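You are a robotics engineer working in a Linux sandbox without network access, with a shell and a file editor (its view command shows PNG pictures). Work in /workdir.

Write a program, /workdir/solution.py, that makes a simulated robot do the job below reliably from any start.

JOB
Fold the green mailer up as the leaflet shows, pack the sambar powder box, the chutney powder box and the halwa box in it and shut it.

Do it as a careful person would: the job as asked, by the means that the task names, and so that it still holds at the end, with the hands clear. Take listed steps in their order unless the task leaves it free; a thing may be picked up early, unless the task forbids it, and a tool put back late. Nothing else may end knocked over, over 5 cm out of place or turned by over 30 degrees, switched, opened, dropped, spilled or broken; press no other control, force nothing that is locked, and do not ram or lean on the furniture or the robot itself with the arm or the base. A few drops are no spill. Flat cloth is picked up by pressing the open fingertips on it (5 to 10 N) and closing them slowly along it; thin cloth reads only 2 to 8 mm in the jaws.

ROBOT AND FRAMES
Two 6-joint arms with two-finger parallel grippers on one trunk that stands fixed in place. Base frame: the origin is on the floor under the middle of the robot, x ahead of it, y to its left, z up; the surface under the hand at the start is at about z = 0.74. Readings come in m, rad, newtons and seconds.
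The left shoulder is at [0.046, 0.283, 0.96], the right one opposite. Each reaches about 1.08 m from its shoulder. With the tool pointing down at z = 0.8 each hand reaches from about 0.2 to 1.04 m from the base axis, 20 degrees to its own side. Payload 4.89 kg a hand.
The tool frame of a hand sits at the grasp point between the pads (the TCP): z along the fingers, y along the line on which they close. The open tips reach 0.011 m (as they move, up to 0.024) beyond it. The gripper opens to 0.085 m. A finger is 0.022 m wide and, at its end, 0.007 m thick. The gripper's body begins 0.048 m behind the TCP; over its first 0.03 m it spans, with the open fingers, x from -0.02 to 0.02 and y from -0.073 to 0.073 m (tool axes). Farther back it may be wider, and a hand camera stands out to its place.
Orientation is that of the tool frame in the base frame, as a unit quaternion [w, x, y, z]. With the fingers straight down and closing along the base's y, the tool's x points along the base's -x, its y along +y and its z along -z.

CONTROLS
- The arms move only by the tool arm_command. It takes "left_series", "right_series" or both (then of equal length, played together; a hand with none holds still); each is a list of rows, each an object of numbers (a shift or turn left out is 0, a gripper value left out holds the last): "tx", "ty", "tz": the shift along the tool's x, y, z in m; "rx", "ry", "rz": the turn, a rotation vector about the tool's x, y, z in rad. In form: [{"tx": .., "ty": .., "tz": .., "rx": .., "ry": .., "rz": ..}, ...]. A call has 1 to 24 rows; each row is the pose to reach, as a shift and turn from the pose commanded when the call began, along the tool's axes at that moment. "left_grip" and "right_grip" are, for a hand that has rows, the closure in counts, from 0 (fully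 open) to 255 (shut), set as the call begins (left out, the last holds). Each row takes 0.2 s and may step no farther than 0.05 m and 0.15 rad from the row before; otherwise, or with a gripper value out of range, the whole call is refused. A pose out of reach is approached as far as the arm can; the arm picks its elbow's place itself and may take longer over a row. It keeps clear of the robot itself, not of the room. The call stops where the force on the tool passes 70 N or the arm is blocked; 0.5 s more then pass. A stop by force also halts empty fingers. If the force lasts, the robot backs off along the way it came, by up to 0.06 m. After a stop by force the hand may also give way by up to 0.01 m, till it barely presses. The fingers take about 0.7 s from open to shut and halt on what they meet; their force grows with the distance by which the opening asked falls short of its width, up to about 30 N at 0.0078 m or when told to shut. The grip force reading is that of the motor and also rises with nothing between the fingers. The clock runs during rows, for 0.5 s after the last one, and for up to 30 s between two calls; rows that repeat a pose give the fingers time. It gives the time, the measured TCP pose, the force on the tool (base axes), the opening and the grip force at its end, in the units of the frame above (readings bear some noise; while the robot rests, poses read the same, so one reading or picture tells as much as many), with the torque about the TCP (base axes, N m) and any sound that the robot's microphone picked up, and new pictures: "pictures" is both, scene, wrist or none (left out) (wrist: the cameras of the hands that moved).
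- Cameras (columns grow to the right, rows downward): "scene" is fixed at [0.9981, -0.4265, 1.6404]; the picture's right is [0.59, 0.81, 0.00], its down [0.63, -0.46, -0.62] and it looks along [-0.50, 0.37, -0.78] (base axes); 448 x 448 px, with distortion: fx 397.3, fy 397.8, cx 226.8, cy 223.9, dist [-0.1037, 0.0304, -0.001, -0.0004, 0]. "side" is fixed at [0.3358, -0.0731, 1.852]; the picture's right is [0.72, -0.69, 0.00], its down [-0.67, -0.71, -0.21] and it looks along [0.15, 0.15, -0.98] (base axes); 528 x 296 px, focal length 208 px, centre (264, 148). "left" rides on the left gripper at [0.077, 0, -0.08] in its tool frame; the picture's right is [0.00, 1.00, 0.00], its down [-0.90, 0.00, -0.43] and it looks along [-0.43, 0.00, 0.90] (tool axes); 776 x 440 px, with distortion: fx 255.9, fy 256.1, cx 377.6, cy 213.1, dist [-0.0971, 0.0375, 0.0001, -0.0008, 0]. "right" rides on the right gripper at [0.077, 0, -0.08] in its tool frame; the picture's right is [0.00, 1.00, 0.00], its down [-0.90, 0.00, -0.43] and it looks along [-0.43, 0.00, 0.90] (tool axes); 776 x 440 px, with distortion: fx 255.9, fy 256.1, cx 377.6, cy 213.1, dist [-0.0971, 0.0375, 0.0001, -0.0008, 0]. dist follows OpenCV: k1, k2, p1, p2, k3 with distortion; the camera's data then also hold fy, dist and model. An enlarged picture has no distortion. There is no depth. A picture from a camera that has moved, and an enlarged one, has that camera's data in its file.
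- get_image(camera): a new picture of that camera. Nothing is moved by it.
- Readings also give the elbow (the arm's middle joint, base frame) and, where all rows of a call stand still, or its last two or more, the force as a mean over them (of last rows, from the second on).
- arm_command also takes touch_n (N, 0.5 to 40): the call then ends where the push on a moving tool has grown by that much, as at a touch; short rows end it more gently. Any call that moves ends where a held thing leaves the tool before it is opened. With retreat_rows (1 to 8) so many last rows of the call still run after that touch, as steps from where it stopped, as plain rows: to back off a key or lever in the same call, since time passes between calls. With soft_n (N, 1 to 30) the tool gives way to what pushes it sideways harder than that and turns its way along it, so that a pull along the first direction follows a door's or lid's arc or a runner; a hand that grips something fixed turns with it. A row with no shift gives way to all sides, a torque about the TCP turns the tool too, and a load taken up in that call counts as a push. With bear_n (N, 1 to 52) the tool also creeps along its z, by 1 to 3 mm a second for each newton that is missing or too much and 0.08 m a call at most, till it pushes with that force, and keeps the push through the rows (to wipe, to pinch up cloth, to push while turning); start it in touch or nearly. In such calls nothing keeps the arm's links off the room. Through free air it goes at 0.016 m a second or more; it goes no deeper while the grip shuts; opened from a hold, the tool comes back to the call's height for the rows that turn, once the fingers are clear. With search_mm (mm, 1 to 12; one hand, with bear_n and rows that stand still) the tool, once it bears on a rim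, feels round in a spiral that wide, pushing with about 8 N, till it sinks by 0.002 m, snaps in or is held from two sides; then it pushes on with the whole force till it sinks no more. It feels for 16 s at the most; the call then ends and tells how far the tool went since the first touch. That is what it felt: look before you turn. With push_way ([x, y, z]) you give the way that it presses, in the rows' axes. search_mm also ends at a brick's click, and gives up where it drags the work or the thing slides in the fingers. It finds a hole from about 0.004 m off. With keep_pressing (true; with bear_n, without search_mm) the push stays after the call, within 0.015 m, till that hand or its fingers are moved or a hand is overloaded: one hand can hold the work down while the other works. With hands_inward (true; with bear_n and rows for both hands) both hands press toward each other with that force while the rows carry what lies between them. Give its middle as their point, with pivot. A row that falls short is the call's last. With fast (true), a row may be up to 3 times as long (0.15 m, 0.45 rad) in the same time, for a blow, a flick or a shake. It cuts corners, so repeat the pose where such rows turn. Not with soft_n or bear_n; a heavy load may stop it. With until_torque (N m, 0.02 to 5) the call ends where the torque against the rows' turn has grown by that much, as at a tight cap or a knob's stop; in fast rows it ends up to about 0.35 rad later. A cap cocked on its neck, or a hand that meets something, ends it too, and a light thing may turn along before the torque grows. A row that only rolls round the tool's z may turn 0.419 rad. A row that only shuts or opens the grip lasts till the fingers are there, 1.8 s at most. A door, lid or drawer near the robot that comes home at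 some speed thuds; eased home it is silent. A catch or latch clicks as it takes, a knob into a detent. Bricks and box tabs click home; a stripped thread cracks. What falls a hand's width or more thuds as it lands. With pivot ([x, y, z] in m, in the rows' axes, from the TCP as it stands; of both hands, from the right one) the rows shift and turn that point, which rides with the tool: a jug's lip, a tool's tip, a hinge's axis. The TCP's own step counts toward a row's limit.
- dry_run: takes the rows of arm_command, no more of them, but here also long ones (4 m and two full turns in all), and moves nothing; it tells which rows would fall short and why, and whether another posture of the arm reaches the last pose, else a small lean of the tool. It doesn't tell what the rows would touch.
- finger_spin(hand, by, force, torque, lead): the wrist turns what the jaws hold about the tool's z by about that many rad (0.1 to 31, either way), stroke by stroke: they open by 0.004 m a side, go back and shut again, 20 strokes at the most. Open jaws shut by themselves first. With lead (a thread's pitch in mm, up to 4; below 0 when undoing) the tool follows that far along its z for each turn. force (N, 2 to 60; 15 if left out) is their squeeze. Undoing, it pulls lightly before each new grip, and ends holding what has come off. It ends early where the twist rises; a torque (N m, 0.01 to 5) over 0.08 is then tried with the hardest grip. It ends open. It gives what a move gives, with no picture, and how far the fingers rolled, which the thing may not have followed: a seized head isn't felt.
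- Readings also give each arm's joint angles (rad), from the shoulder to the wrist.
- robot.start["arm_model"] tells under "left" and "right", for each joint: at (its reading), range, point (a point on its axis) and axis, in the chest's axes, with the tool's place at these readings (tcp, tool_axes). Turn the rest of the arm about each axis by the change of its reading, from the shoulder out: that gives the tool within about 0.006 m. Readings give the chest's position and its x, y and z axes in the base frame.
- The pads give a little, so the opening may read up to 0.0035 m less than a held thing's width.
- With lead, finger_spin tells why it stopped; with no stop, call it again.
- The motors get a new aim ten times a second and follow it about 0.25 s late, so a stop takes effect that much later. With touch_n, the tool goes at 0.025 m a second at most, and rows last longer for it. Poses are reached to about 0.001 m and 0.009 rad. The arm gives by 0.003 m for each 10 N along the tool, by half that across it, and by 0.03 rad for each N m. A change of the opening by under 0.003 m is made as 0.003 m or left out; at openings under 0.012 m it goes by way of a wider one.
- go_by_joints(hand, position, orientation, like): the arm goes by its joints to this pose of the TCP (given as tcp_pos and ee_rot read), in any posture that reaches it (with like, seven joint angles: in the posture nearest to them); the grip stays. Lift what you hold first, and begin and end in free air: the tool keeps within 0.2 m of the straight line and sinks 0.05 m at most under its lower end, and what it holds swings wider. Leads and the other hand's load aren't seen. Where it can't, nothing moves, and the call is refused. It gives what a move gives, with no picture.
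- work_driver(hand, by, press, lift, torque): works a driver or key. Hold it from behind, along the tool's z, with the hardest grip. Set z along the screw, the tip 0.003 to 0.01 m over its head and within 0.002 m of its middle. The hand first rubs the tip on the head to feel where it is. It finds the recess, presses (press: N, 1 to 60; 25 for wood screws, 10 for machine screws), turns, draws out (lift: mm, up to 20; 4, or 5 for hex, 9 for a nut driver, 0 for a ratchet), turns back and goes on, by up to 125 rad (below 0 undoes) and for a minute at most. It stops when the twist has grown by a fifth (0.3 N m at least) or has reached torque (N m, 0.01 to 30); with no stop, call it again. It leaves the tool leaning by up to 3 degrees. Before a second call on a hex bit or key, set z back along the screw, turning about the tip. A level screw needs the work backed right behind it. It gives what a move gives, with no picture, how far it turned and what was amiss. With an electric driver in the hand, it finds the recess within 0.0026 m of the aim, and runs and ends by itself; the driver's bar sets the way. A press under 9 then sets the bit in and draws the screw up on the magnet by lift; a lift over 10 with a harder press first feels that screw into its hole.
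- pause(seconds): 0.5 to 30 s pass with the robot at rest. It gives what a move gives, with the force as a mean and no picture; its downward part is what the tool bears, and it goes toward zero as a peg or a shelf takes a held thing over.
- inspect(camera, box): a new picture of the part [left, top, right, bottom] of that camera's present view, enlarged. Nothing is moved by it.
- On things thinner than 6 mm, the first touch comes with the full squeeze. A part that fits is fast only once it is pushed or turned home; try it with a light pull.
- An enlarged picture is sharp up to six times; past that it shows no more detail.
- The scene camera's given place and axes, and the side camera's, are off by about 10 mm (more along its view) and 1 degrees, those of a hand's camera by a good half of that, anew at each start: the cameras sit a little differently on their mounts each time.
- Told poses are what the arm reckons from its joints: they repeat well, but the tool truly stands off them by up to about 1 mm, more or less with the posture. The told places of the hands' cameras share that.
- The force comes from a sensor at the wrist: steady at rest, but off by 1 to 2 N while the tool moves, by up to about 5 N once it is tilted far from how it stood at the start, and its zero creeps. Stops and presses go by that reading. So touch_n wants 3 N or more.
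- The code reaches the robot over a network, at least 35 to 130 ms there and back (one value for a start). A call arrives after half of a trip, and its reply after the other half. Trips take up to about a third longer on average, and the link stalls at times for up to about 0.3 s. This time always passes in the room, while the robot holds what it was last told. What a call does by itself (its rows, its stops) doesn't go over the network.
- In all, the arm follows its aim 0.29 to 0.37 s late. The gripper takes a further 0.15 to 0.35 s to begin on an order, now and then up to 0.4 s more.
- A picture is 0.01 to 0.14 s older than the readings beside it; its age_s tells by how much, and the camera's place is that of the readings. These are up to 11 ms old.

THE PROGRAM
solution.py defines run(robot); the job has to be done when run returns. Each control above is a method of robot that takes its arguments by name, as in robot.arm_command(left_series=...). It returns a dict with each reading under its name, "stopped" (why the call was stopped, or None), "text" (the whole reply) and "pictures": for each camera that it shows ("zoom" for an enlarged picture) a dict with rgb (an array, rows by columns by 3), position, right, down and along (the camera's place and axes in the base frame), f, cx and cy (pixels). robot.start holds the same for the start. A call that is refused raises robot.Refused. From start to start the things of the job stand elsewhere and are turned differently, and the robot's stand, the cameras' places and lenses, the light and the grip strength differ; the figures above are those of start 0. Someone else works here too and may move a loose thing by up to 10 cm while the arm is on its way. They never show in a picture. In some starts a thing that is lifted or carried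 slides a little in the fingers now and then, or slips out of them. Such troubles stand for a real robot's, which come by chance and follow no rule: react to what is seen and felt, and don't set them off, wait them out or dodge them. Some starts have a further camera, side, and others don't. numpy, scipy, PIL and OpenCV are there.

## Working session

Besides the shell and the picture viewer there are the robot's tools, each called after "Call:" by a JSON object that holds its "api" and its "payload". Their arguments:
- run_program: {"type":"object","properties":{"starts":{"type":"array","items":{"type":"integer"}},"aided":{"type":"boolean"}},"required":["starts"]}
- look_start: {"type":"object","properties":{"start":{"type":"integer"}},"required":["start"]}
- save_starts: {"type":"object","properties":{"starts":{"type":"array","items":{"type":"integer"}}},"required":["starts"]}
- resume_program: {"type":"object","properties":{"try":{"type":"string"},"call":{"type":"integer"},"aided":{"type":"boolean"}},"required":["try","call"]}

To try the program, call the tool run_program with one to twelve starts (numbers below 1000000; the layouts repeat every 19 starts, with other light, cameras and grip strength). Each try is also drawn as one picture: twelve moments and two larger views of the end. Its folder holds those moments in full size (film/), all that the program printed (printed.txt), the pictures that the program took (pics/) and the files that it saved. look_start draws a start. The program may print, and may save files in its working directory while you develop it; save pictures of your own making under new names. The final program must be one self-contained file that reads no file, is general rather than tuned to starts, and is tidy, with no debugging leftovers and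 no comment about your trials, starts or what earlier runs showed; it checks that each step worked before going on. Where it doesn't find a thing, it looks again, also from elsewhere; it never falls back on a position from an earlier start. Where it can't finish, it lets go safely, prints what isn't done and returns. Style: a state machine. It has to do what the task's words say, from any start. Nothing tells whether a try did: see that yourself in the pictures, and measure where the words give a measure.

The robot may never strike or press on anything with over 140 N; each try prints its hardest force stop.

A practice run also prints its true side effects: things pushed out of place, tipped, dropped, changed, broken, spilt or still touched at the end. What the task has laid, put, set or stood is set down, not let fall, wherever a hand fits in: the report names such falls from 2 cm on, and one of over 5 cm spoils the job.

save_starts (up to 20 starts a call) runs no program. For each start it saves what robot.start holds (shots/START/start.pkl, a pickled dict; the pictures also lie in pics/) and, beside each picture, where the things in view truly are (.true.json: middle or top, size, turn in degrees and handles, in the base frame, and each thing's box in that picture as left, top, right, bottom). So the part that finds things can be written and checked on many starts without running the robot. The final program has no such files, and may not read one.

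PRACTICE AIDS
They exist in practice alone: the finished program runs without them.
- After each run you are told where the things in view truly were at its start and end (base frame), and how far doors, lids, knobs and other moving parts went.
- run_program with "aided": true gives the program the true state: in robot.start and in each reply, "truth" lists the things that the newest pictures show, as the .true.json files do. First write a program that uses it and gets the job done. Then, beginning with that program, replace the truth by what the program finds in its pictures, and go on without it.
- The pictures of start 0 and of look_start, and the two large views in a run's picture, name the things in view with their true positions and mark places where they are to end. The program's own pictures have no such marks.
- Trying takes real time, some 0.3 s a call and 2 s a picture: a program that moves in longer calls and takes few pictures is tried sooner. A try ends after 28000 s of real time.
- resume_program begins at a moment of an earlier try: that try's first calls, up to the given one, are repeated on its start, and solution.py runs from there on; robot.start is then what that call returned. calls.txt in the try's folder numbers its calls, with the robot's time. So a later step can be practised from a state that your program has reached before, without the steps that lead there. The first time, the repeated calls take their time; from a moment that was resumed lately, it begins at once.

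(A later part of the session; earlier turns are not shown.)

```bash
cd /workdir && cat src/00_head.py src/10_geometry.py src/20_arms.py
```

```text
"""Folds the green mailer, packs the three boxes into it and shuts it.

The hand cameras are calibrated on the flat blank. After each step a model of the
mailer is fitted to their pictures, which gives its place and its crease angles;
a step whose result falls short is done again.
"""
from collections import Counter
from contextlib import suppress
from functools import cached_property

import cv2
import numpy as np
from scipy.ndimage import map_coordinates
from scipy.spatial.transform import Rotation


class Trouble(Exception):
    """A step cannot go on."""
# ---------------------------------------------------------------- geometry

HANDS = ("left", "right")
DOWN = np.diag([-1.0, 1.0, -1.0])       # fingers down, camera towards the robot
UP = np.array([0.0, 0.0, 1.0])
TABLE_Z = 0.74
OPEN = 85.0                             # mm between the pads
PAD_HALF_WIDTH = 11.0
PAD_THICKNESS = 7.5


def sin(degrees):
    return np.sin(np.radians(degrees))


def cos(degrees):
    return np.cos(np.radians(degrees))


def wrap(degrees, middle=0.0):
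    return (degrees - middle + 180.0) % 360.0 - 180.0 + middle


def unit(vector):
    vector = np.asarray(vector, float)
    return vector / np.linalg.norm(vector, axis=-1, keepdims=True)


def span(first, last, step):
    return np.linspace(first, last, max(2, int(np.ceil(abs(last - first) / step)) + 1))


def turn(axis, degrees):
    """Rotation matrix about 'x', 'y', 'z' or a unit vector."""
    if isinstance(axis, str):
        axis = np.eye(3)["xyz".index(axis)]
    return cv2.Rodrigues(np.radians(degrees) * np.asarray(axis, float))[0]


def attitude(camera=-90.0, lean=0.0, towards=0.0):
    """Tool axes: the camera stands at one bearing, the hand leans towards another."""
    return turn((-sin(towards), cos(towards), 0.0), lean) @ turn("z", camera + 180.0) @ DOWN


def tip_reach(gap):
    """How far the fingertips stand beyond the TCP at this opening, in mm."""
    return np.sqrt(57.5 ** 2 - (gap / 2 - 5.7) ** 2) - 33.2


def tip(gap=0.0, x=0.0, y=0.0):
    """A point of the tool, level with the fingertips, in mm."""
    return np.array([x, y, tip_reach(gap)])


def leading_corner(axes, direction, gap=0.0):
    """The point of the fingertips that goes first along a direction."""
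    local = np.clip(4 * axes.T @ direction, -1, 1)
    return tip(gap, PAD_HALF_WIDTH * local[0], (gap / 2 + PAD_THICKNESS) * local[1])


class Frame:
    """A place on the table; points in it are in mm above the table top."""

    def __init__(self, x, y, yaw):
        self.x, self.y, self.yaw = float(x), float(y), float(yaw)
        self.origin = np.array([x, y, TABLE_Z])
        self.axes = turn("z", yaw)

    def to_base(self, points):
        return self.origin + np.asarray(points, float) @ self.axes.T / 1000.0

    def from_base(self, points):
        return (np.asarray(points, float) - self.origin) @ self.axes * 1000.0

    def moved(self, x, y, yaw=0.0):
        """This frame shifted along its own axes and turned."""
        return Frame(*self.to_base((x, y, 0.0))[:2], self.yaw + yaw)

    def is_near(self, goal, mm, degrees):
        return np.linalg.norm(self.from_base(goal.origin)) < mm and abs(wrap(goal.yaw - self.yaw)) < degrees

    def way_to(self, goal):
        """Frames that lead to another one in small steps."""
        shift, swing = self.from_base(goal.origin)[:2], wrap(goal.yaw - self.yaw)
        shares = span(0.0, 1.0, 1 / max(abs(swing) / 4, np.linalg.norm(shift) / 15, 1))[1:]
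        return [self.moved(*shift * share, swing * share) for share in shares]

    def pose(self, point, axes, tool_point=None):
        """The TCP pose that puts a point of the tool (default: the shut tips) at a point."""
        tool_point = tip() if tool_point is None else tool_point
        return self.to_base(np.asarray(point, float) - axes @ tool_point), self.axes @ axes


# ---------------------------------------------------------------- the mailer and the boxes

CARD = 3.0
HALF_LENGTH, HALF_WIDTH, HEIGHT = 108.3, 60.4, 63.0
EAR_X, WING_X = 104.8, 97.0
LID_Y, TUCK_Y, END_Y = 123.4, 241.0, 297.5
TOP_X, INNER_X, END_X = 171.4, 178.1, 237.5
SIDES = {"left": -1, "right": 1}
MIDDLE = np.array([0.0, 50.0, 0.0])     # middle of the flat blank
BLANK_RADIUS = 260.0

BOXES = {"sambar": (90.0, 52.0), "chutney": (75.0, 50.0), "halwa": (85.0, 50.0)}
BOX_HEIGHT = 20.0


def mirrored(half):
    return half + [(-x, y) for x, y in reversed(half)]


def make_panels():
    """name: (parent, point on the crease, axis of folding, outline), as the blank lies flat."""
    notch = [(10.5 * cos(a), -LID_Y + 10.5 * sin(a)) for a in (75, 50, 25, 0)]
    corner = [(72 + 20 * cos(a), END_Y - 20 + 20 * sin(a)) for a in (0, 22, 45, 68, 90)]
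    ear = [(EAR_X, 63), (156, 63), (159.5, 68), (159.5, 105), (135, 118.5), (EAR_X, 121)]
    wing = [(WING_X, 126), (105, 127.5), (115, 132), (123, 137.5), (135, 151), (144, 164),
            (150, 176), (150, 215), (WING_X, 234)]
    panels = {
        "base": (None, None, None,
                 mirrored([(HALF_LENGTH, -HALF_WIDTH), (HALF_LENGTH, HALF_WIDTH)])),
        "front": ("base", (0, -HALF_WIDTH), (-1, 0),
                  mirrored(notch + [(EAR_X, -LID_Y), (EAR_X, -HALF_WIDTH)])),
        "back": ("base", (0, HALF_WIDTH), (1, 0), mirrored([(EAR_X, HALF_WIDTH), (EAR_X, LID_Y)])),
        "lid": ("back", (0, LID_Y), (1, 0), mirrored([(WING_X, LID_Y), (WING_X, TUCK_Y)])),
        "tuck": ("lid", (0, TUCK_Y), (1, 0), mirrored([(92, TUCK_Y)] + corner)),
    }
    for side, s in SIDES.items():
        def add(name, parent, x, outline):
            panels[f"{side} {name}"] = (parent, (s * x, 0), (0, -s), [(s * u, v) for u, v in outline])

        def strip(x0, y0, x1, y1):
            return [(x0, -y0), (x1, -y1), (x1, y1), (x0, y0)]

        add("front ear", "front", EAR_X, [(u, -v) for u, v in ear])
        add("back ear", "back", EAR_X, ear)
        add("wing", "lid", WING_X, wing)
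        add("outer", "base", HALF_LENGTH, strip(HALF_LENGTH, 61.7, TOP_X, 61.7))
        add("top", f"{side} outer", TOP_X, strip(TOP_X, 57.4, INNER_X, 57.4))
        add("inner", f"{side} top", INNER_X, strip(INNER_X, 57.4, END_X, 54.5))
    return panels


PANELS = make_panels()


def place_panels(angles):
    """name: (rotation, shift) that carries each panel from flat to the given crease angles."""
    placed = {"base": (np.eye(3), np.zeros(3))}
    for name, (parent, point, axis, _) in PANELS.items():
        if parent:
            outer_turn, outer_shift = placed[parent]
            point = np.array([*point, CARD / 2])
            own = turn((*axis, 0.0), angles.get(name, 0.0))
            placed[name] = (outer_turn @ own, outer_turn @ (point - own @ point) + outer_shift)
    return placed


def on_panel(angles, name, x, y, z=0.0):
    """Where a point of the flat blank (z = 0: its outer face) lies, and the panel's axes."""
    axes, shift = place_panels(angles)[name]
    return axes @ (x, y, z) + shift, axes
# ---------------------------------------------------------------- the arms

ROLL_MIDDLE = {"left": -30.0, "right": 30.0}     # middle of each wrist's travel, degrees
FREE_FORCE = 2.5                                 # N; under it a hand counts as touching nothing


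def split_attitude(hand, axes):
    """(lean vector, roll about the upright) of a tool, in radians."""
    pivot = np.cross((0.0, 0.0, -1.0), axes[:, 2])
    size = np.linalg.norm(pivot)
    lean = pivot * np.arctan2(size, -axes[2, 2]) / max(size, 1e-12)
    flat = Rotation.from_rotvec(-lean).as_matrix() @ axes @ DOWN
    roll = wrap(np.degrees(np.arctan2(flat[1, 0], flat[0, 0])), ROLL_MIDDLE[hand])
    return np.array([lean[0], lean[1], np.radians(roll)])


def arm_span(hand, pose):
    """The distance from shoulder to wrist that a pose takes; the elbow folds no closer than 0.15 m."""
    place, axes = pose
    wrist = place - 0.242 * axes[:, 2] - (0.06, -0.42 * SIDES[hand], 0.96)
    bearing = np.arctan2(wrist[1], wrist[0]) - SIDES[hand] * np.arcsin(min(0.134 / np.hypot(*wrist[:2]), 1.0))
    across = np.array([-np.sin(bearing), np.cos(bearing), 0.0])
    return np.linalg.norm(wrist - (wrist @ across) * across - 0.1 * unit(np.cross(axes[:, 2], across)))


def join_attitude(parts):
    lean = Rotation.from_rotvec([parts[0], parts[1], 0.0]).as_matrix()
    return lean @ turn("z", np.degrees(parts[2])) @ DOWN


class Arms:
    """Both arms: poses go in, rows go out, and the pose last commanded is kept."""

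    def __init__(self, robot):
        self.robot = robot
        self.reading = robot.start
        self.aim = {hand: self.pose(hand) for hand in HANDS}
        self.loaded = dict.fromkeys(HANDS, False)
        self.carrying = {}
        self.clicks = 0

    def pose(self, hand):
        w, x, y, z = self.reading[f"{hand}_ee_rot"]
        return np.array(self.reading[f"{hand}_tcp_pos"]), Rotation.from_quat([x, y, z, w]).as_matrix()

    def force(self, hand):
        return np.array(self.reading[f"{hand}_contact_force"])

    def gap(self, hand):
        return self.reading[f"{hand}_finger_gap"] * 1000.0

    def take(self, reading):
        self.reading = reading
        self.clicks += sum(line.count("click") for line in reading["text"].splitlines() if line.startswith("heard"))

    def picture(self, camera):
        return self.robot.get_image(camera=camera)["pictures"][camera]

    def rest(self, seconds=0.5):
        self.take(self.robot.pause(seconds=seconds))

    def plan(self, ways, step):
        """The ways through the poses, cut into steps that one row may take; the hands keep in step."""
        plans, last = {hand: [] for hand in ways}, dict(self.aim)
        for index in range(max(map(len, ways.values()))):
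            legs, count = {}, 1
            for hand, poses in ways.items():
                (p0, r0), (p1, r1) = last[hand], poses[min(index, len(poses) - 1)]
                a0, a1 = split_attitude(hand, r0), split_attitude(hand, r1)
                swing = np.hypot(np.linalg.norm((a1 - a0)[:2]), a1[2] - a0[2])
                count = max(count, int(np.ceil(max(np.linalg.norm(p1 - p0) / step, swing / 0.12))))
                legs[hand], last[hand] = (p0, p1, a0, a1), (p1, r1)
            for hand, (p0, p1, a0, a1) in legs.items():
                plans[hand] += [(p0 + (p1 - p0) * share, join_attitude(a0 + (a1 - a0) * share))
                                for share in np.arange(1, count + 1) / count]
        return plans

    def move(self, ways, gap=None, step=0.045, **options):
        """Take each hand through its poses; gives the reason of a stop, or None."""
        for hand in ways:
            if np.linalg.norm(self.force(hand)) < FREE_FORCE and not self.loaded[hand]:
                self.aim[hand] = self.pose(hand)
        plans = self.plan(ways, step)
        length = len(plans[hand])
        for first in range(0, length, 24):
            part = {hand: rows[first:first + 24] for hand, rows in plans.items()}
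            call = dict(options)
            for hand, rows in part.items():
                call[f"{hand}_series"] = [self.row(hand, pose) for pose in rows]
                if gap is not None and first == 0:
                    call[f"{hand}_grip"] = grip_counts(gap)
            self.take(self.robot.arm_command(**call))
            stopped = self.reading["stopped"]
            self.aim.update({hand: rows[-1] for hand, rows in part.items()})
            if stopped:
                self.aim = {hand: self.pose(hand) for hand in HANDS}
            if stopped and "left the tool" in stopped and not self.carrying:
                rest = {hand: self.remaining(hand, rows, first) for hand, rows in plans.items()}
                return self.move(rest, None, step, **options)
            if stopped:
                return stopped
            if any(map(self.falls_short, ways)):
                self.aim = {hand: self.pose(hand) for hand in HANDS}
                raise Trouble("a pose is out of reach")
        return None

    def falls_short(self, hand):
        return np.linalg.norm(self.pose(hand)[0] - self.aim[hand][0]) > 0.015 + np.linalg.norm(self.force(hand)) / 1200

    def remaining(self, hand, rows, first):
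        """The rows that lie beyond the one at which the hand stands."""
        place, axes = self.aim[hand]
        away = [np.linalg.norm(p - place) + 0.05 * np.linalg.norm(r - axes) for p, r in rows[first:first + 24]]
        return rows[min(first + int(np.argmin(away)) + 1, len(rows) - 1):]

    def row(self, hand, pose):
        place, axes = self.aim[hand]
        numbers = np.r_[axes.T @ (pose[0] - place), Rotation.from_matrix(axes.T @ pose[1]).as_rotvec()]
        return dict(zip(("tx", "ty", "tz", "rx", "ry", "rz"), map(float, numbers)))

    def go(self, hand, poses, gap=None, **options):
        return self.move({hand: poses}, gap, **options)

    def shift(self, hand, vector, **options):
        place, axes = self.aim[hand]
        return self.go(hand, [(place + vector, axes)], **options)

    def grip(self, hand, gap):
        self.go(hand, [self.aim[hand]], gap)


def grip_counts(gap):
    return int(np.clip(round(255 * (1 - gap / OPEN)), 0, 255))
```

```bash
cd /workdir && cat src/30_seeing.py
```

```text
# ---------------------------------------------------------------- pictures

GREEN = 0.12                            # least greenness of the mailer's card
MOUNT_SPREAD = np.array([6.0, 6.0, 6.0, 0.7, 0.7, 0.7])     # mm and degrees


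def greenness(rgb):
    return (rgb[..., 1] - np.maximum(rgb[..., 0], rgb[..., 2])) / (rgb[..., 1] + 10.0)


def chroma(rgb):
    """(redness, yellowness), which do not change with the brightness."""
    level = np.log(rgb + 10.0)
    return level[..., :2] - level[..., 1:]


def is_robot(rgb):
    """The colours of the grippers and arms: dark grey or light blue."""
    warmth = chroma(rgb).sum(-1)
    return (greenness(rgb) < GREEN) & ((warmth < -0.25) | (warmth < 0.22) & (rgb.max(-1) < 75))


def grid(*axes):
    return np.stack(np.meshgrid(*axes, indexing="ij"), -1)


class View:
    """A picture and its camera; the mount is the camera's offset from its told place."""

    def __init__(self, picture, mount):
        self.rgb = cv2.GaussianBlur(np.asarray(picture["rgb"], np.float32), (0, 0), 0.6)
        self.place = np.array(picture["position"], float)
        self.axes = np.column_stack([picture["right"], picture["down"], picture["along"]])
        self.focal = np.array([picture["f"], picture.get("fy", picture["f"])])
        self.centre = np.array([picture["cx"], picture["cy"]]) - 0.5
        self.lens = picture.get("dist", np.zeros(5))
        self.mount = mount

    def camera(self):
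        return (self.place + self.axes @ self.mount[:3] / 1000.0,
                self.axes @ cv2.Rodrigues(np.radians(self.mount[3:]))[0])

    def project(self, points):
        place, axes = self.camera()
        seen = (points - place) @ axes
        x, y = np.moveaxis(np.clip(seen[..., :2] / np.maximum(seen[..., 2:], 1e-6), -2.2, 2.2), -1, 0)
        k1, k2, p1, p2, k3 = self.lens
        r2 = np.minimum(x * x + y * y, 4.8)
        gain = 1 + r2 * (k1 + r2 * (k2 + r2 * k3))
        bent = np.stack([x * gain + 2 * p1 * x * y + p2 * (r2 + 2 * x * x),
                         y * gain + 2 * p2 * x * y + p1 * (r2 + 2 * y * y)], -1)
        return bent * self.focal + self.centre

    def sample(self, pixels):
        """The colours at these pixels; black outside the picture."""
        colours = [map_coordinates(self.rgb[..., k], [pixels[..., 1], pixels[..., 0]], order=1) for k in range(3)]
        return np.stack(colours, -1)

    def colours(self, points):
        return self.sample(self.project(points))

    @cached_property
    def rays(self):
        """A coarse bundle of rays, and for each how much it speaks for card."""
        place, axes = self.camera()
        rays = unit(grid(span(-1.7, 1.7, 0.024), span(-0.95, 0.95, 0.024), [1.0]).reshape(-1, 3)) @ axes.T
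        rgb = self.colours(place + rays)
        useful = ~is_robot(rgb) & (rays[:, 2] < 0.1)
        return rays[useful], np.where(greenness(rgb[useful]) > GREEN, 1.0, -1.0)


# ---------------------------------------------------------------- finding the mailer

CHART_SIZE, CHART_ORIGIN = np.array([500, 440]), np.array([250.0, 135.0])


def make_charts():
    """For each panel, a mask of it in the flat blank, at 1 mm a pixel."""
    charts = np.zeros((len(PANELS), *CHART_SIZE[::-1]), np.uint8)
    for chart, (_, _, _, outline) in zip(charts, PANELS.values()):
        cv2.fillPoly(chart, [np.round(outline + CHART_ORIGIN).astype(np.int32)], 1)
    return charts.astype(bool)


def make_rim():
    """Points along the panels' outlines: panel, place, outward direction, and whether it is a cut edge."""
    rim = []
    for index, (name, (_, _, _, outline)) in enumerate(PANELS.items()):
        creases = [(point, axis) for key, (parent, point, axis, _) in PANELS.items() if parent and name in (key, parent)]
        corners = np.array(outline, float)
        sense = np.sign(cv2.contourArea(corners.astype(np.float32), True))
        for start, end in zip(corners, np.roll(corners, -1, 0)):
            count = max(1, round(np.linalg.norm(end - start) / 6.0))
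            outward = sense * unit(end - start)[::-1] * (1, -1)
            for share in (np.arange(count) + 0.5) / count:
                spot = start + (end - start) * share
                cut = all(abs((spot - point) @ np.abs(axis[::-1])) > 0.5 for point, axis in creases)
                rim.append((index, (*spot, CARD / 2), (*outward, 0.0), cut))
    return [np.array(column) for column in zip(*rim)]


CHARTS = make_charts()
RIM_PANEL, RIM_PLACE, RIM_OUTWARD, RIM_CUT = make_rim()


class Shape:
    """The mailer at a place on the table, with given crease angles."""

    def __init__(self, frame, angles):
        self.frame, self.angles = frame, angles
        placed = place_panels(angles).values()
        self.turns = np.array([frame.axes @ axes for axes, _ in placed])
        self.shifts = frame.to_base([shift for _, shift in placed])

    def directions(self, panels, vectors):
        return np.einsum("nij,nj->ni", self.turns[panels], vectors)

    def points(self, panels, spots):
        return self.shifts[panels] + self.directions(panels, spots) / 1000.0

    def first_hit(self, eye, rays):
        """How far (mm) each ray goes till it meets card."""
        nearest = np.full(len(rays), np.inf)
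        for chart, axes, shift in zip(CHARTS, self.turns, self.shifts):
            start, way = (eye - shift) @ axes * 1000.0, rays @ axes
            far = (CARD / 2 - start[2]) / (way[:, 2] + 1e-9)
            spot = np.clip(start[:2] + far[:, None] * way[:, :2] + CHART_ORIGIN + 0.5, 0, CHART_SIZE - 1).astype(int)
            hit = (far > 0) & chart[spot[:, 1], spot[:, 0]]
            nearest[hit] = np.minimum(nearest[hit], far[hit])
        return nearest

    def votes(self, views):
        """By how many the green rays outnumber the others among those that meet this shape."""
        return sum(view.rays[1][np.isfinite(self.first_hit(view.camera()[0], view.rays[0]))].sum() for view in views)

    def edges(self, view, reach):
        """The rim points that a view should show, each with the edge found within reach (pixels) of it."""
        eye = view.camera()[0]
        facing = self.turns[RIM_PANEL, :, 2]
        tilt = np.sum(unit(eye - self.points(RIM_PANEL, RIM_PLACE)) * facing, -1)
        spots = RIM_PLACE + np.sign(tilt)[:, None] * UP * CARD / 2
        points, outward = self.points(RIM_PANEL, spots), self.directions(RIM_PANEL, RIM_OUTWARD)
        rays, far = unit(points - eye), np.linalg.norm(points - eye, axis=-1) * 1000.0
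        aside = unit(np.cross(rays, np.cross(outward, facing)))
        aside *= np.sign(np.sum(aside * outward, -1))[:, None]
        behind = self.first_hit(eye, unit(points + 0.005 * aside - eye))
        brown = RIM_CUT & (np.sum(rays * outward, -1) < -0.45) & (behind > far + 15)
        shown = (np.abs(tilt) > 0.2) & (self.first_hit(eye, rays) > far - 3) & (np.isinf(behind) | brown)
        pixels = view.project(points[shown])
        along = view.project((points + 0.001 * np.cross(outward, facing))[shown]) - pixels
        normals = unit(along[:, ::-1] * (1, -1) + 1e-9)
        normals *= np.sign(np.sum(normals * (view.project((points + 0.001 * aside)[shown]) - pixels), -1))[:, None]
        offsets, found, hidden = find_edges(view, pixels, normals, reach)
        keep = np.flatnonzero(shown)[found]
        targets = (pixels + offsets[:, None] * normals)[found]
        return RIM_PANEL[keep], spots[keep], targets, normals[found], np.count_nonzero(found | ~hidden)


def find_edges(view, pixels, normals, reach):
    """Search along each normal for the place where green ends: offset, found, hidden."""
    steps = np.arange(-reach - 4.0, reach + 11.1, 0.5)
    rgb = view.sample(pixels[:, None] + steps[None, :, None] * normals[:, None])
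    green, tone, robot = greenness(rgb), rgb[..., 1] - rgb[..., 0], is_robot(rgb)

    def moved(values, by):
        return values[..., 8 + by:len(steps) - 22 + by]

    fall = moved(tone, -2) - moved(tone, 2)
    good = ((moved(green, -5) > GREEN) & (moved(green, -5) - moved(green, 3) > 0.1)
            & ~(moved(robot, 5) & moved(robot, 20)) & (fall > 3.0))
    good[:, 1:-1] &= (fall[:, 1:-1] >= fall[:, :-2]) & (fall[:, 1:-1] >= fall[:, 2:])
    good[:, [0, -1]] = False
    best = np.argmax(good * np.sqrt(np.abs(fall)) * np.exp(-(moved(steps, 0) / reach) ** 2), -1).clip(1)
    before, peak, after = (fall[np.arange(len(fall)), best + k] for k in (-1, 0, 1))
    fine = (after - before) / np.maximum(2 * (2 * peak - before - after), 1e-6)
    return steps[8 + best] + 0.5 * fine, good.any(-1), robot.mean(-1) > 0.3


def fit_shape(views, shape, free=(), mounts=()):
    """Lay the shape's edges on those in the pictures; gives the shape and the share of edges that agree.

    The place is fitted, with the crease angles named in free and, in place, the given camera mounts.
    """
    count = 3 + len(free)

    def unpack(state):
        for mount, values in zip(mounts, state[count:].reshape(-1, 6)):
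            mount[:] = values
        bent = {name: shape.angles.get(name, 0.0) + by for name, by in zip(free, state[3:count])}
        return Shape(shape.frame.moved(*state[:3]), {**shape.angles, **bent})

    def misfit(state, matches):
        moved = unpack(state)
        return np.concatenate([np.sum((view.project(moved.points(panels, spots)) - targets) * normals, -1)
                               for view, (panels, spots, targets, normals, _) in zip(views, matches)])

    state = np.r_[np.zeros(count), np.ravel(mounts)]
    spread = np.r_[30.0, 30.0, 15.0, np.full(len(free), 2.0), np.tile(MOUNT_SPREAD, len(mounts))]
    for reach in (14, 10, 6, 4, 3):
        matches = [unpack(state).edges(view, reach) for view in views]
        for _ in range(4):
            off = misfit(state, matches)
            slopes = np.column_stack([(misfit(state + 0.01 * step, matches) - off) / 0.01 for step in np.eye(len(state))])
            weighted = slopes.T / (1 + (off / (0.25 * reach)) ** 2)
            state = state - np.linalg.solve(weighted @ slopes + np.diag(spread ** -2), weighted @ off + state * spread ** -2)
    agreeing = np.count_nonzero(np.abs(misfit(state, matches)) < 1.5)
    return unpack(state), agreeing / max(sum(match[-1] for match in matches), 30)


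def search_place(views, shape):
    """The shape where it covers most green, within a hand's width of where it was."""
    for reach, swing in ((120.0, 36.0), (24.0, 8.0)):
        shifts = np.linspace(-reach, reach, 7)
        moves = grid(shifts, shifts, np.linspace(-swing, swing, 5)).reshape(-1, 3)
        shape = max((Shape(shape.frame.moved(*move), shape.angles) for move in moves), key=lambda one: one.votes(views))
    return shape


def search_angle(views, shape, name, beyond):
    """The shape with one crease at the angle, up to so far beyond its own, that the pictures speak for most."""
    def support(one):
        found, due = np.sum([(len(panels), count) for panels, *_, count in (one.edges(view, 3) for view in views)], 0)
        return one.votes(views) + found - (due - found) - 0.04 * abs(one.angles[name] - shape.angles[name])

    angles = np.arange(shape.angles[name] + beyond, -5.0, -5.0)
    return max((Shape(shape.frame, {**shape.angles, name: angle}) for angle in angles), key=support)


def search_blank(views):
    """The flat blank, wherever it lies on the table."""
    step, half = 6.0, 50
    cells = grid(np.arange(-100, 1250, step), np.arange(-800, 800, step), [0.0])[:, :, 0]
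    votes = np.zeros(cells.shape[:2], np.float32)
    for view in views:
        rgb = view.colours(cells / 1000.0 + TABLE_Z * UP)
        votes += np.where(greenness(rgb) > GREEN, 1.0, -1.0) * ~is_robot(rgb)
    chart, around = CHARTS.any(0), grid(*[np.arange(-half, half + 1) * step] * 2, [0.0])[:, :, 0]
    found = []
    for yaw in np.arange(-180.0, 180.0, 4.0):
        spot = np.clip((around @ turn("z", yaw) + MIDDLE)[..., :2] + CHART_ORIGIN, 0, CHART_SIZE - 1).astype(int)
        match = cv2.matchTemplate(votes.clip(-1, 1), chart[spot[..., 1], spot[..., 0]].astype(np.float32), cv2.TM_CCORR)
        row, column = np.unravel_index(np.argmax(match), match.shape)
        found.append((match[row, column], *cells[row + half, column + half, :2] / 1000.0, yaw))
    return Shape(Frame(*max(found)[1:]).moved(*-MIDDLE[:2]), {})


# ---------------------------------------------------------------- finding the boxes

BORDER = 4.0                            # mm of colour round a box's white label
CLEAR = 0.06                            # least step in chroma from label to border
BORDER_HUES = {"chutney": 5.0, "sambar": 42.0, "halwa": 80.0}       # degrees in the chroma plane


def border_contrasts(view, name, places, height, size):
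    """For each place (x, y, yaw) of a box: the step in chroma from label to border, on its four sides."""
    half = np.array(BOXES[name][::-1]) / 2
    spots = np.array([[[side * (half - inset) + along * side[::-1] * (half - 9) for along in np.linspace(-1, 1, 7)]
                       for side in np.array([(1, 0), (-1, 0), (0, 1), (0, -1)])]
                      for inset in (BORDER - 2.0, BORDER + 2.0)]) @ (1, 1j) * size / 1000.0
    spots = np.multiply.outer(np.exp(1j * np.radians(places[:, 2])), spots) + (places[:, :2] @ (1, 1j))[:, None, None, None]
    rgb = view.colours(np.stack([spots.real, spots.imag, np.full(spots.shape, TABLE_Z + height / 1000.0)], -1))
    hues = chroma(rgb)
    return np.mean((hues[:, 0] - hues[:, 1]) * ~is_robot(rgb).any(1)[..., None], -2)


def fit_box(view, name, near, height=BOX_HEIGHT, reach=12.0, swing=90.0, size=1.0):
    """The best place of a box close to a frame, and how clearly it shows (0: not at all)."""
    hue = np.array([cos(BORDER_HUES[name]), sin(BORDER_HUES[name])])
    best = np.array([near.x, near.y, near.yaw])
    for reach, step, swing, notch in ((reach, 3.0, swing, 9.0), (3.0, 1.0, 6.0, 2.0), (0.8, 0.4, 1.5, 0.5)):
        shifts = span(-reach, reach, step) / 1000.0
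        places = best + grid(shifts, shifts, span(-swing, swing, notch)).reshape(-1, 3)
        contrasts = border_contrasts(view, name, places, height, size)
        index = np.argmax(np.sqrt((contrasts @ hue).clip(0)).sum(-1))
        best, sides = places[index], contrasts[index]
    seen = np.degrees(np.arctan2(*sides.sum(0)[::-1]))
    its_colour = min(BORDER_HUES, key=lambda key: abs(BORDER_HUES[key] - seen)) == name
    return Frame(*best), np.sort(sides @ hue)[:2].clip(0).prod() ** 0.5 * its_colour


def pale_patches(view, count):
    """The middles of the label-sized patches that stand out most by being pale."""
    cells = grid(np.arange(0.15, 1.05, 0.004), np.arange(-0.8, 0.8, 0.004), [TABLE_Z + BOX_HEIGHT / 1000.0])[:, :, 0]
    rgb = view.colours(cells)
    warmth = chroma(rgb).sum(-1).clip(0.0, 1.2)
    label = cv2.blur((~is_robot(rgb) & (greenness(rgb) < GREEN)).astype(np.float32), (9, 9)) > 0.7
    contrast = (cv2.blur(warmth, (25, 25)) - cv2.blur(warmth, (9, 9))) * label
    peaks = np.argwhere((contrast > 0.03) & (contrast == cv2.dilate(contrast, np.ones((13, 13)))))
    return [Frame(*cells[row, column, :2], 0.0) for row, column in sorted(peaks, key=lambda peak: -contrast[tuple(peak)])[:count]]


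def search_boxes(views, names, guesses=None, heights=(BOX_HEIGHT,), reach=12.0):
    """name: frame, for those of the boxes that the pictures show, near the guesses or anywhere on the table."""
    fits = [(name, *fit_box(view, name, patch, height, reach))
            for view in views for patch in guesses or pale_patches(view, 6) for name in names for height in heights]
    found = {}
    for name, box, contrast in sorted(fits, key=lambda fit: -fit[2]):
        if contrast > CLEAR and name not in found and not any(box.is_near(one, 35.0, 360.0) for one in found.values()):
            found[name] = box
    return found


# ---------------------------------------------------------------- the table

WORKING_HALF_WIDTH = 0.375              # m to each side in which no box may stand while the mailer is folded


class Table:
    """A map of the table top: where it ends, and where the leaflet's stand takes up room."""

    STEP = 0.005

    def __init__(self, views, frame, boxes):
        self.xs, self.ys = np.arange(0.15, 1.05, self.STEP), np.arange(-0.6, 0.6, self.STEP)
        self.cells = grid(self.xs, self.ys, [TABLE_Z])[:, :, 0]
        from_blank = self.from_blank(frame)
        top = (from_blank < 0.008) | (self.from_boxes(boxes) < 0.06)
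        for view in views:
            rgb = view.colours(self.cells)
            plain = ~is_robot(rgb) & (greenness(rgb) < 0.0)
            beside = plain & (from_blank > 0.01) & (from_blank < 0.06)
            if beside.any():
                red, yellow = np.moveaxis(chroma(rgb) - np.median(chroma(rgb[beside]), 0), -1, 0)
                wood = plain & (red + yellow > -0.12) & (np.abs(red - yellow) < 0.2)
                top |= cv2.medianBlur(wood.astype(np.uint8), 5) > 0
        self.top = cv2.morphologyEx(top.astype(np.uint8), cv2.MORPH_CLOSE, np.ones((5, 5))) > 0
        middle = np.searchsorted(self.xs, frame.to_base(MIDDLE)[0])
        on_top = self.top[:middle, np.abs(self.ys) < 0.4].mean(1) > 0.6
        self.near = self.xs[middle - np.argmin(np.r_[on_top[::-1], False])]
        self.far = self.xs[middle - 1 + np.argmin(np.pad(self.top[middle:], ((0, 1), (0, 0))), 0)]

    def distance_to(self, mask):
        return cv2.distanceTransform((~mask).astype(np.uint8), cv2.DIST_L2, 5) * self.STEP

    def from_blank(self, frame):
        spot = np.clip(frame.from_base(self.cells)[..., :2] + CHART_ORIGIN, 0, CHART_SIZE - 1).astype(int)
        return self.distance_to(CHARTS.any(0)[spot[..., 1], spot[..., 0]])

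    def from_boxes(self, boxes):
        distances = [np.linalg.norm(self.cells - box.origin, axis=-1) for box in boxes]
        return np.min([np.ones(self.cells.shape[:2]), *distances], 0)

    def place(self, wanted, in_front, behind):
        """A working place on the middle line, with room (m) towards the robot and towards the leaflet."""
        return Frame(min(max(wanted, self.near + in_front), self.far[np.abs(self.ys) < 0.12].min() - behind), 0.0, -90.0)

    def turning_x(self):
        """How far out the blank's middle may lie while it is turned."""
        radius = BLANK_RADIUS / 1000.0 + 0.015
        within = np.abs(self.ys) < radius
        return np.min(self.far[within] - np.sqrt(radius ** 2 - self.ys[within] ** 2))

    def parking(self, box, others, frame):
        """The free spot beside the working room that is nearest to a box."""
        free = ((self.distance_to(~self.top) > 0.07) & (self.from_boxes(others) > 0.125) & (self.from_blank(frame) > 0.07)
                & (self.cells[..., 1] * np.sign(box.y) > WORKING_HALF_WIDTH + 0.03) & (np.abs(self.cells[..., 0] - 0.6) < 0.16))
        if not free.any():
            raise Trouble("there is no room to set a box aside")
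        spots = self.cells[free]
        return Frame(*spots[np.argmin(np.linalg.norm(spots - box.origin, axis=-1))][:2], -90.0)
```

```bash
cd /workdir && cat src/40_hands.py src/50_folding.py
```

```text
# ---------------------------------------------------------------- looking and holding

STIFFNESS = 2.3                         # N for each mm that a hand is held off its aim
CAMERA_PLACE = np.array([0.077, 0.0, -0.08])    # in the tool's frame
SURE, SEEN = 0.75, 0.45                 # shares of the model's edges that are found in the pictures
# bearing, elevation and distance of the hand cameras; the low ones show a gap under the lid
HIGH_STANDS = ((130.0, 50.0, 0.43), (105.0, 58.0, 0.45), (145.0, 60.0, 0.4))
LOW_STANDS = ((108.0, 26.0, 0.36), (95.0, 32.0, 0.38), (120.0, 40.0, 0.4))


def other(hand):
    return "left" if hand == "right" else "right"


def looking_at(target, bearing, elevation, distance):
    """The hand's pose that has its camera look at a point (base frame), clear of the fingers."""
    axes = attitude(bearing, 78.0 - elevation, bearing)
    away = np.array([cos(elevation) * cos(bearing), cos(elevation) * sin(bearing), sin(elevation)])
    return target + distance * away - axes @ CAMERA_PLACE, axes


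class Hands:
    """What is known of the scene, and the moves that all steps share, told in the mailer's frame."""

    def __init__(self, arms):
        self.arms = arms
        self.mounts = {hand: np.zeros(6) for hand in HANDS}
        self.frame = None
        self.angles = {}
        self.unsure = set()
        self.locked = set()
        self.boxes = {}
        self.astray = set()
        self.table = None

    def pose(self, point, axes, tool_point=None):
        return self.frame.pose(point, axes, tool_point)

    def where(self, hand, tool_point):
        place, axes = self.arms.pose(hand)
        return self.frame.from_base(place + axes @ tool_point / 1000.0)

    def push(self, hand):
        """The force with which a hand pushes."""
        return -self.frame.axes.T @ self.arms.force(hand)

    def spot(self, name, x, y, **angles):
        return on_panel({**self.angles, **angles}, name, x, y)[0]

    def angle(self, name):
        return self.angles.get(name, 0.0)

    def slope(self):
        """The angle through which the lid has come from lying flat."""
        return self.angle("back") + self.angle("lid")

    def shift(self, hand, vector, **options):
        return self.arms.shift(hand, self.frame.axes @ vector / 1000.0, **options)

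    def follow(self, hand, poses, gap=None, **options):
        self.follow_all({hand: poses}, gap, **options)

    def follow_all(self, ways, gap=None, **options):
        stopped = self.arms.move(ways, gap, **options)
        if stopped:
            raise Trouble(f"a move was stopped ({stopped})")

    def over(self, hand, pose, height):
        """The way to a pose that goes up, across at a height (mm) and down."""
        (here, axes), level = self.arms.aim[hand], TABLE_Z + height / 1000.0
        way = [(np.r_[here[:2], level], axes)] if here[2] < level else []
        return way + ([(np.r_[pose[0][:2], level], pose[1])] if pose[0][2] < level else []) + [pose]

    def reach(self, hand, pose, gap=None, height=130.0):
        self.follow(hand, self.over(hand, pose, height), gap)

    def views(self, *hands):
        self.arms.rest()
        return [View(self.arms.picture(hand), self.mounts[hand]) for hand in hands]

    def views_from(self, poses, height=200.0):
        self.follow_all({hand: self.over(hand, pose, height) for hand, pose in poses.items()}, 0.0)
        return self.views(*poses)

    def station(self, hand, stand=HIGH_STANDS[0]):
        """Where a hand stands to look at the mailer."""
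        bearing, elevation, distance = stand
        return looking_at(self.frame.to_base((0, 40, 30)), -SIDES[hand] * bearing, elevation, distance)

    def expect(self, angles):
        """Note the angles at which some creases are about to stand; the next look tests them."""
        self.angles.update(angles)
        self.unsure.update(angles)

    def measure(self, views):
        """Fit the mailer to some pictures; tells whether it fits."""
        free = [name for name in self.angles if name not in self.locked]
        fits = []
        for lost in (False, True):
            shape = Shape(self.frame, self.angles)
            shape, share = fit_shape(views, search_place(views, shape) if lost else shape, free)
            doubtful = [name for name in PANELS if name in (free if lost else self.unsure)]
            for name in doubtful:
                shape = search_angle(views, shape, name, 40.0 if lost else 10.0)
            fits.append(fit_shape(views, shape, free) if doubtful else (shape, share))
            if fits[0][1] > SURE:
                break
        shape, share = fits[-1] if fits[-1][1] > fits[0][1] + 0.08 else fits[0]
        if share > SEEN:
            self.frame, self.angles, self.unsure = shape.frame, shape.angles, set()
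        return share > SEEN

    def look(self, *hands):
        """Measure the mailer from the hands' stations, and from other places if need be."""
        for stand in LOW_STANDS if self.slope() > 160 else HIGH_STANDS:
            if self.measure(self.views_from({hand: self.station(hand, stand) for hand in hands})):
                return
        raise Trouble("the mailer does not look as it should")

    def confirm(self, hand):
        """Have the free hand see that the held mailer is where it is taken to be."""
        frame, angles, unsure = self.frame, self.angles, self.unsure
        self.look(hand)
        if not self.frame.is_near(frame, 9.0, 4.0):
            raise Trouble("the mailer has been moved")
        self.frame, self.angles = frame, {**angles, **{name: self.angles[name] for name in unsure}}

    def touch_down(self, hand, depth):
        if not self.shift(hand, -depth * UP, touch_n=4.0):
            raise Trouble(f"the {hand} hand felt nothing under it")

    def hold(self, hand, point, axes, gap, force, height=130.0):
        """Pin the mailer to the table with the fingertips, and have the other hand see that it lies still."""
        above = [self.pose(np.add(point, z * UP), axes, leading_corner(axes, -UP, gap)) for z in (20, 9, 5)]
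        self.follow(hand, self.over(hand, above[0], height) + above[1:], gap)
        self.touch_down(hand, 12.0)
        self.arms.loaded[hand] = True
        along = self.frame.axes.T @ self.arms.aim[hand][1][:, 2]
        self.shift(hand, unit(along - 0.7 * UP) * force / 2.5)
        missing = -force * UP - self.push(hand)
        if np.linalg.norm(missing) > 0.15 * force:
            self.shift(hand, missing / 3.0)
        self.confirm(other(hand))

    def unload(self, hand):
        """The pose at which a pressing hand stands, to go to before it is lifted."""
        self.arms.loaded[hand] = False
        place, axes = self.arms.pose(hand)
        return place + 0.002 * UP, axes

    def let_go(self, *hands, height=110.0):
        poses = {hand: self.unload(hand) for hand in hands}
        self.follow_all({hand: [(place, axes), (place + height / 1000.0 * UP, axes)] for hand, (place, axes) in poses.items()})

    def pinch(self, hand, goal=None):
        """Take the front wall between the fingers, and slide the mailer to a goal; gives the grip."""
        side = SIDES[hand]
        point, axes = np.array([55.0 * side, -HALF_WIDTH, 32.0]), attitude(90 - 90 * side)
        self.reach(hand, self.pose(self.spot("front", 55.0 * side, -LID_Y + 8) * (1, 1, 0) + 32 * UP, axes), 44.0)
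        self.follow(hand, [self.pose(point, axes)], 0.0)
        self.arms.rest()
        self.arms.loaded[hand] = True
        self.note(f"pinched {self.arms.gap(hand):.1f}")
        if not 1.2 < self.arms.gap(hand) < 5.0:
            raise Trouble("the front wall is not between the fingers")
        self.angles["front"] = 90.0
        if goal and not self.frame.is_near(goal, 10.0, 2.0):
            self.follow(hand, [frame.pose(point, axes) for frame in self.frame.way_to(goal)])
            self.frame = goal
        return point, axes

    def unpinch(self, hand):
        self.arms.grip(hand, 30.0)
        self.arms.loaded[hand] = False
        self.shift(hand, 90 * UP)

    def draw_back(self):
        """Open the hands that are near the table a little, and draw them out along their fingers."""
        for hand in HANDS:
            place, axes = self.unload(hand)
            if place[2] < TABLE_Z + 0.26:
                self.arms.go(hand, [(place, axes)], self.arms.gap(hand) + 14.0)
                self.arms.go(hand, [(place - 0.05 * axes[:, 2], axes), (place - 0.09 * axes[:, 2] + 0.03 * UP, axes)])

    def note(self, text):
        pass
# ---------------------------------------------------------------- folding

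DWELL = 6.0                             # s for which a fold is kept, so that it takes its set
ROLL_TILT = 12.0                        # degrees by which the hand that rolls a side wall leans to the front
ROLL_GAP = 40.0                         # mm between the fingers that wipe a side wall down
TAKEN_ALONG = 0.75                      # share of the pressing fingertips' turn that the flat blank follows
BLANK_ENDS = np.array([[(205, 0, CARD), (-205, 0, CARD)], [(0, 266, CARD), (0, -88, CARD)],
                       [(120, 190, CARD), (-130, -88, CARD)], [(-120, 190, CARD), (130, -88, CARD)]])


class Folding(Hands):
    """The moves that make the tray."""

    def slide_blank(self, goal):
        """Press on two far ends of the flat blank, and take it one stroke towards a goal."""
        missing = wrap(goal.yaw - self.frame.yaw) / TAKEN_ALONG
        swing = missing / max(1, np.ceil(abs(missing) / 56.0))
        start, end = self.frame.to_base(MIDDLE), goal.to_base(MIDDLE)
        turning = min(end[0], self.table.turning_x()) if abs(swing) > 12 else end[0]
        corner = (turning, start[1]) if turning < start[0] else (start[0], end[1])
        stops = [Frame(*start[:2], -swing / 2), Frame(*corner, -swing / 2), Frame(turning, end[1], -swing / 2),
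                 Frame(turning, end[1], swing / 2)] + [Frame(*end[:2], swing / 2)] * int(swing == missing)
        pairs = stops[0].from_base(self.frame.to_base(BLANK_ENDS))
        ends = max(pairs, key=lambda pair: abs(unit(pair[0] - pair[1])[1]))
        spots = dict(zip(HANDS, sorted(ends, key=lambda spot: -spot[1])))

        def pressing(hand, frame, z):
            return frame.pose(spots[hand] + z * UP, attitude(-150 * SIDES[hand]))

        self.follow_all({hand: self.over(hand, pressing(hand, stops[0], 20), 120.0)
                         + [pressing(hand, stops[0], z) for z in (9, 5)] for hand in HANDS}, 0.0)
        if not self.arms.move({hand: [pressing(hand, stops[0], -7)] for hand in HANDS}, touch_n=4.0):
            raise Trouble("the hands felt nothing under them")
        self.arms.loaded = dict.fromkeys(HANDS, True)
        frames = stops[:1] * 2 + [frame for one, two in zip(stops, stops[1:]) for frame in one.way_to(two)]
        self.follow_all({hand: [pressing(hand, frame, -4) for frame in frames] for hand in HANDS}, step=0.006)
        self.frame = Frame(stops[-1].x, stops[-1].y, self.frame.yaw + TAKEN_ALONG * swing).moved(*-MIDDLE[:2])
        self.note("slid")
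        self.let_go(*HANDS)

    def prise(self, hand, edge, inward, radius, force, last=60.0):
        """Bend a short flat flap up by its cut edge, on the friction of the fingertips."""
        edge, inward = np.array([*edge, 0.0]), np.array([*inward, 0.0])
        axes = attitude(np.degrees(np.arctan2(-inward[1], -inward[0])))
        corner = leading_corner(axes, inward)

        def at(point):
            return self.pose(point, axes, corner)

        outside = edge - 8 * inward
        self.follow(hand, self.over(hand, at(outside + 15 * UP), 90.0)
                    + [at(outside + z * UP) for z in (8, 5, 3.5, 2, 0.5, -1, -2.5, -4)], 0.0)
        self.arms.loaded[hand] = True
        level = self.where(hand, corner)[2]
        beyond_table = level < -2.5
        edge[2] = outside[2] = 0.8 if beyond_table else level + 0.4
        self.follow(hand, [at(outside)] * 2 + [at(edge + inward * force / STIFFNESS)], step=0.006)
        found = (self.where(hand, corner) - edge) @ inward
        felt = self.push(hand) @ inward
        lead = (2 * force - felt) / STIFFNESS - found
        self.note(f"edge found {found:.1f} felt {felt:.1f} lead {lead:.1f} level {edge[2]:.1f}")
        edge += found * inward

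        def raised(angle):
            return edge + radius * ((1 - cos(angle)) * inward + sin(angle) * UP)

        self.follow(hand, [at(raised(a) + lead * (cos(0.8 * a) * inward - sin(0.8 * a) * UP))
                           for a in span(0, last, 5)])
        self.note("prised")
        self.follow(hand, [at(raised(last - 10) - 6 * inward), at(outside + 45 * UP)])
        self.arms.loaded[hand] = False

    def swing(self, hand, wall, x, end, shape):
        """Bring a fingertip under the raised end of a wall and push the wall upright."""
        way = -1 if wall == "front" else 1
        poses = []
        for angle in span(self.angles[wall], 100, 5):
            axes = attitude(90 * way, np.interp(angle, (0, 50), (10, 18)), 90 * way)
            edge = self.spot(end[0], x, end[1], **shape(angle))
            overlap = min(np.interp(angle, (30, 100), (25, 18)), edge[2] - 4.0)
            poses.append(self.pose(edge + overlap * axes[:, 2], axes, tip(0, -PAD_HALF_WIDTH)))
        outside = (poses[0][0] + self.frame.axes @ (0, 0.012 * way, 0), poses[0][1])
        above = [(outside[0] + z * UP, outside[1]) for z in (0.018, 0.008, 0.003, 0.0)]
        self.expect({wall: 86.0})
        self.follow(hand, self.over(hand, above[0], 70.0) + above[1:] + poses, 0.0)
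        self.note("swung")

    def overbend(self, hand, wall, x, last):
        """Lay an upright wall far over and keep it there, so that it springs back to upright."""
        way = -1 if wall == "front" else 1

        def behind(angle):
            axes = attitude(90 * way, np.interp(angle, (60, 100, 140), (35, 18, 10)), 90 * way)
            point = self.spot(wall, x, way * (LID_Y - 7), **{wall: angle})
            return self.pose(point - (0, way, 0), axes, tip(0, -PAD_HALF_WIDTH))

        self.follow(hand, [behind(angle) for angle in span(102, last, 7)])
        self.arms.loaded[hand] = True
        self.arms.rest(DWELL)
        self.note("overbent")
        place, axes = behind(70)
        self.follow(hand, [behind(angle) for angle in span(last - 10, 70, 14)]
                    + [(place + self.frame.axes @ (0, 0.025 * way, 0.02), axes)])
        self.arms.loaded[hand] = False
        self.angles.update({f"{side} {wall} ear": -10.0 for side in SIDES})

    def raise_front(self):
        self.hold("right", (20, 25, CARD), attitude(90, 22, 90), OPEN, 38.0)
        if self.angle("front") < 12:
            self.expect({"front": 26.0})
            self.prise("left", (-26, -LID_Y), (0, 1), HEIGHT, 15.0)
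            self.confirm("left")
        if self.angle("front") >= 12:
            self.swing("left", "front", -26.0, ("front", -LID_Y), lambda angle: {"front": angle})
            self.overbend("left", "front", -26.0, 149.0)
        self.let_go(*HANDS)

    def raise_tuck(self):
        self.hold("left", (-15, 150, CARD), attitude(-90, 18, -90), OPEN, 38.0)
        self.expect({"tuck": 24.0})
        self.prise("right", (20, END_Y), (0, -1), END_Y - TUCK_Y, 14.0, 55.0)
        self.let_go(*HANDS)

    def raise_back(self):
        self.hold("left", (-158, -15, CARD), attitude(180, 30, 180), 40.0, 30.0)
        self.angles = {"back": 0.0, "lid": 0.0, **self.angles}
        self.swing("right", "back", -30.0, ("tuck", END_Y), lambda angle: {"back": angle, "lid": min(angle, 10.0)})
        corner = self.spot("lid", -30, TUCK_Y, back=100, lid=8) + (0, 2, 0)
        self.follow("right", [self.pose(corner, attitude(90, 18, 90), tip(0, -PAD_HALF_WIDTH))])
        self.overbend("right", "back", -30.0, 157.0)
        self.angles["lid"] = 5.0
        self.follow("right", [self.pose((230, 130, 110), attitude(0, 20, 0))])
        self.let_go("left")

    def sideways(self, hand, lean, bearing=0.0):
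        """Tool axes for a hand that reaches in from its own side, the camera to the front."""
        side = SIDES[hand]
        return turn("z", side * bearing) @ attitude(-90, lean, 90 - 90 * side)

    def fold_ear(self, hand, wall):
        side, way = SIDES[hand], (-1 if wall == "front" else 1)
        name = f"{hand} {wall} ear"
        radius = 42 if wall == "back" else 35
        axes = self.sideways(hand, 54, -8 if wall == "back" else 0)

        def behind(angle):
            point, panel = on_panel({**self.angles, name: angle}, name, side * (EAR_X + radius), way * (HALF_WIDTH + 17))
            corner = leading_corner(axes, panel[:, 2])
            point[2] = 11.0 + (axes @ (corner - leading_corner(axes, -UP)))[2]
            return self.pose(point + np.interp(angle, (110, 150), (0, 2)) * panel[:, 2], axes, corner)

        def drawn_back(pose, by):
            return pose[0] - by * pose[1][:, 2], pose[1]

        poses = [behind(angle) for angle in span(-30, 152, 10)]
        self.expect({name: 89.0})
        self.follow(hand, self.over(hand, drawn_back(poses[0], 0.07), 110.0) + poses, 0.0)
        self.arms.rest(DWELL)
        self.follow(hand, [behind(angle) for angle in span(135, 80, 18)] + [drawn_back(behind(80), 0.09)])

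    def square_back(self, hand):
        """Push the back wall up against the stop that its ear makes."""
        side = SIDES[hand]
        axes = self.sideways(hand, 54, 28)
        corner = leading_corner(axes, np.array([0.0, -1.0, 0.0]))

        def behind(y, x=88.0):
            return self.pose((side * x, HALF_WIDTH + y, 48), axes, corner)

        self.follow(hand, [behind(0, 210), behind(35, 170), behind(22), behind(8), behind(-3)])
        self.arms.rest(DWELL)
        self.follow(hand, [behind(25), behind(35, 170), behind(0, 220)])
        self.angles["back"] = 85.0

    def raise_flap(self, hand, grip):
        """Tip the tray, put a finger under the side flap and stand the flap up."""
        side, holder = SIDES[hand], other(hand)
        edge = np.array([-side * HALF_LENGTH, 0.0, 0.0])
        inward = np.array([-side, 0.0, 0.0])

        def tipped(angle):
            tilt = turn("y", -side * angle)
            return self.pose(edge + tilt @ (grip[0] - edge), tilt @ grip[1])

        def under(angle, gap=0.0):
            axes = (turn("x", np.interp(angle, (35, 85), (5, ROLL_TILT)))
                    @ attitude(-90, np.interp(angle, (25, 80), (35, 0)), 90 - 90 * side))
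            bends = {f"{hand} outer": angle, f"{hand} top": 3, f"{hand} inner": 3}
            end = on_panel(bends, f"{hand} inner", side * END_X, 0.0)[0]
            back = tip(gap, 0, np.sign(inward @ axes[:, 1]) * (gap / 2 + PAD_THICKNESS))
            return self.pose(end + 18 * axes[:, 2], axes, back)

        first = under(17)
        outside = (first[0] - self.frame.axes @ inward * 0.025, first[1])
        self.follow(hand, self.over(hand, outside, 120.0), 0.0)
        self.follow(holder, [tipped(angle) for angle in (3, 6, 9)])
        self.expect({f"{hand} outer": 60.0, f"{hand} top": 45.0, f"{hand} inner": 55.0})
        self.follow(hand, [first, under(20)])
        self.arms.loaded[hand] = True
        self.follow_all({holder: [tipped(angle) for angle in (7, 5, 3, 1.5, 0)],
                         hand: [under(angle) for angle in (22, 24, 26, 28, 30)]})
        self.follow(hand, [under(angle) for angle in span(36, 72, 9)])
        self.follow(hand, [under(angle, ROLL_GAP) for angle in (76, 80, 85, 90)], ROLL_GAP)
        self.note("upright")

    def roll_flap(self, hand):
        """Wipe the upright flap's upper half in and down, and press its tabs home with the palm."""
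        side = SIDES[hand]
        upright, leaning = (turn("x", tilt) @ attitude(-90) for tilt in (ROLL_TILT, 38.0))
        way = np.sign(-side * upright[0, 1])

        def on_wall(bend):
            bends = {f"{hand} outer": 90, f"{hand} top": 0.62 * bend, f"{hand} inner": 0.38 * bend}
            point = on_panel(bends, f"{hand} inner", side * (INNER_X + ROLL_GAP - 2), 0.0)[0]
            return self.pose(point, upright, tip(ROLL_GAP, PAD_HALF_WIDTH, way * (ROLL_GAP / 2 + PAD_THICKNESS)))

        def astride(gap, *heights, axes=upright, y=0.0):
            outer_pad = tip(gap, PAD_HALF_WIDTH, -way * gap / 2)
            return [self.pose((side * (HALF_LENGTH + 2), y, z), axes, outer_pad) for z in heights]

        def low(gap, *heights):
            return astride(gap, *heights, axes=leaning, y=12.0)

        def press(*squeezes):
            clicks = self.arms.clicks
            self.follow(hand, low(10, 15, 15, 15, 11, 7, 4), squeezes[0])
            for squeeze in squeezes:
                if self.arms.gap(hand) < 12.0 and self.arms.clicks < clicks + 2:
                    self.shift(hand, -UP * np.clip(44.0 + self.push(hand)[2], -5.0, 35.0) / STIFFNESS, gap=squeeze, step=0.003)
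                    self.arms.rest()
                    self.note(f"pressed, gap {self.arms.gap(hand):.1f} z {self.where(hand, tip(9, 11))[2]:.1f} squeeze {squeeze}")
            self.follow(hand, low(12, 12, 20), 15.0)

        self.follow(hand, [on_wall(bend) for bend in span(12, 82, 14)] + astride(ROLL_GAP, 66, 54, 42, 30))
        self.note("wiped")
        self.follow(hand, astride(29, 28, 28), 29.0)
        goal = self.arms.clicks + 2
        for squeeze in (8.3, 9.3, 7.3) * 2:
            self.follow(hand, astride(19, 28, 29, 30), 19.0)
            self.follow(hand, astride(11, *span(32, 42, 2)), 3.0)
            self.follow(hand, astride(12, 40, 38) + low(12, 34, 22, 15), 12.5)
            press(squeeze, 3.0, 9.3)
            if self.arms.clicks >= goal:
                press(9.3)
                break
            self.follow(hand, low(12, 38))
        self.arms.loaded[hand] = False
        self.follow(hand, low(14, 50, 90), 26.0)
        self.note("rolled")
        if self.arms.clicks < goal - 1:
            raise Trouble(f"the {hand} wall's tabs did not click home")
        home = {"outer": 89.5, "top": 86.0, "inner": 94.0, "front ear": 89.5, "back ear": 89.5}
        self.angles.update({f"{hand} {part}": angle for part, angle in home.items()})
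        self.locked.update(f"{hand} {part}" for part in home)
        self.unsure -= self.locked
        if f"{other(hand)} inner" in self.locked:
            self.angles.update(front=89.5, back=89.5)
            self.locked.update(("front", "back"))
```

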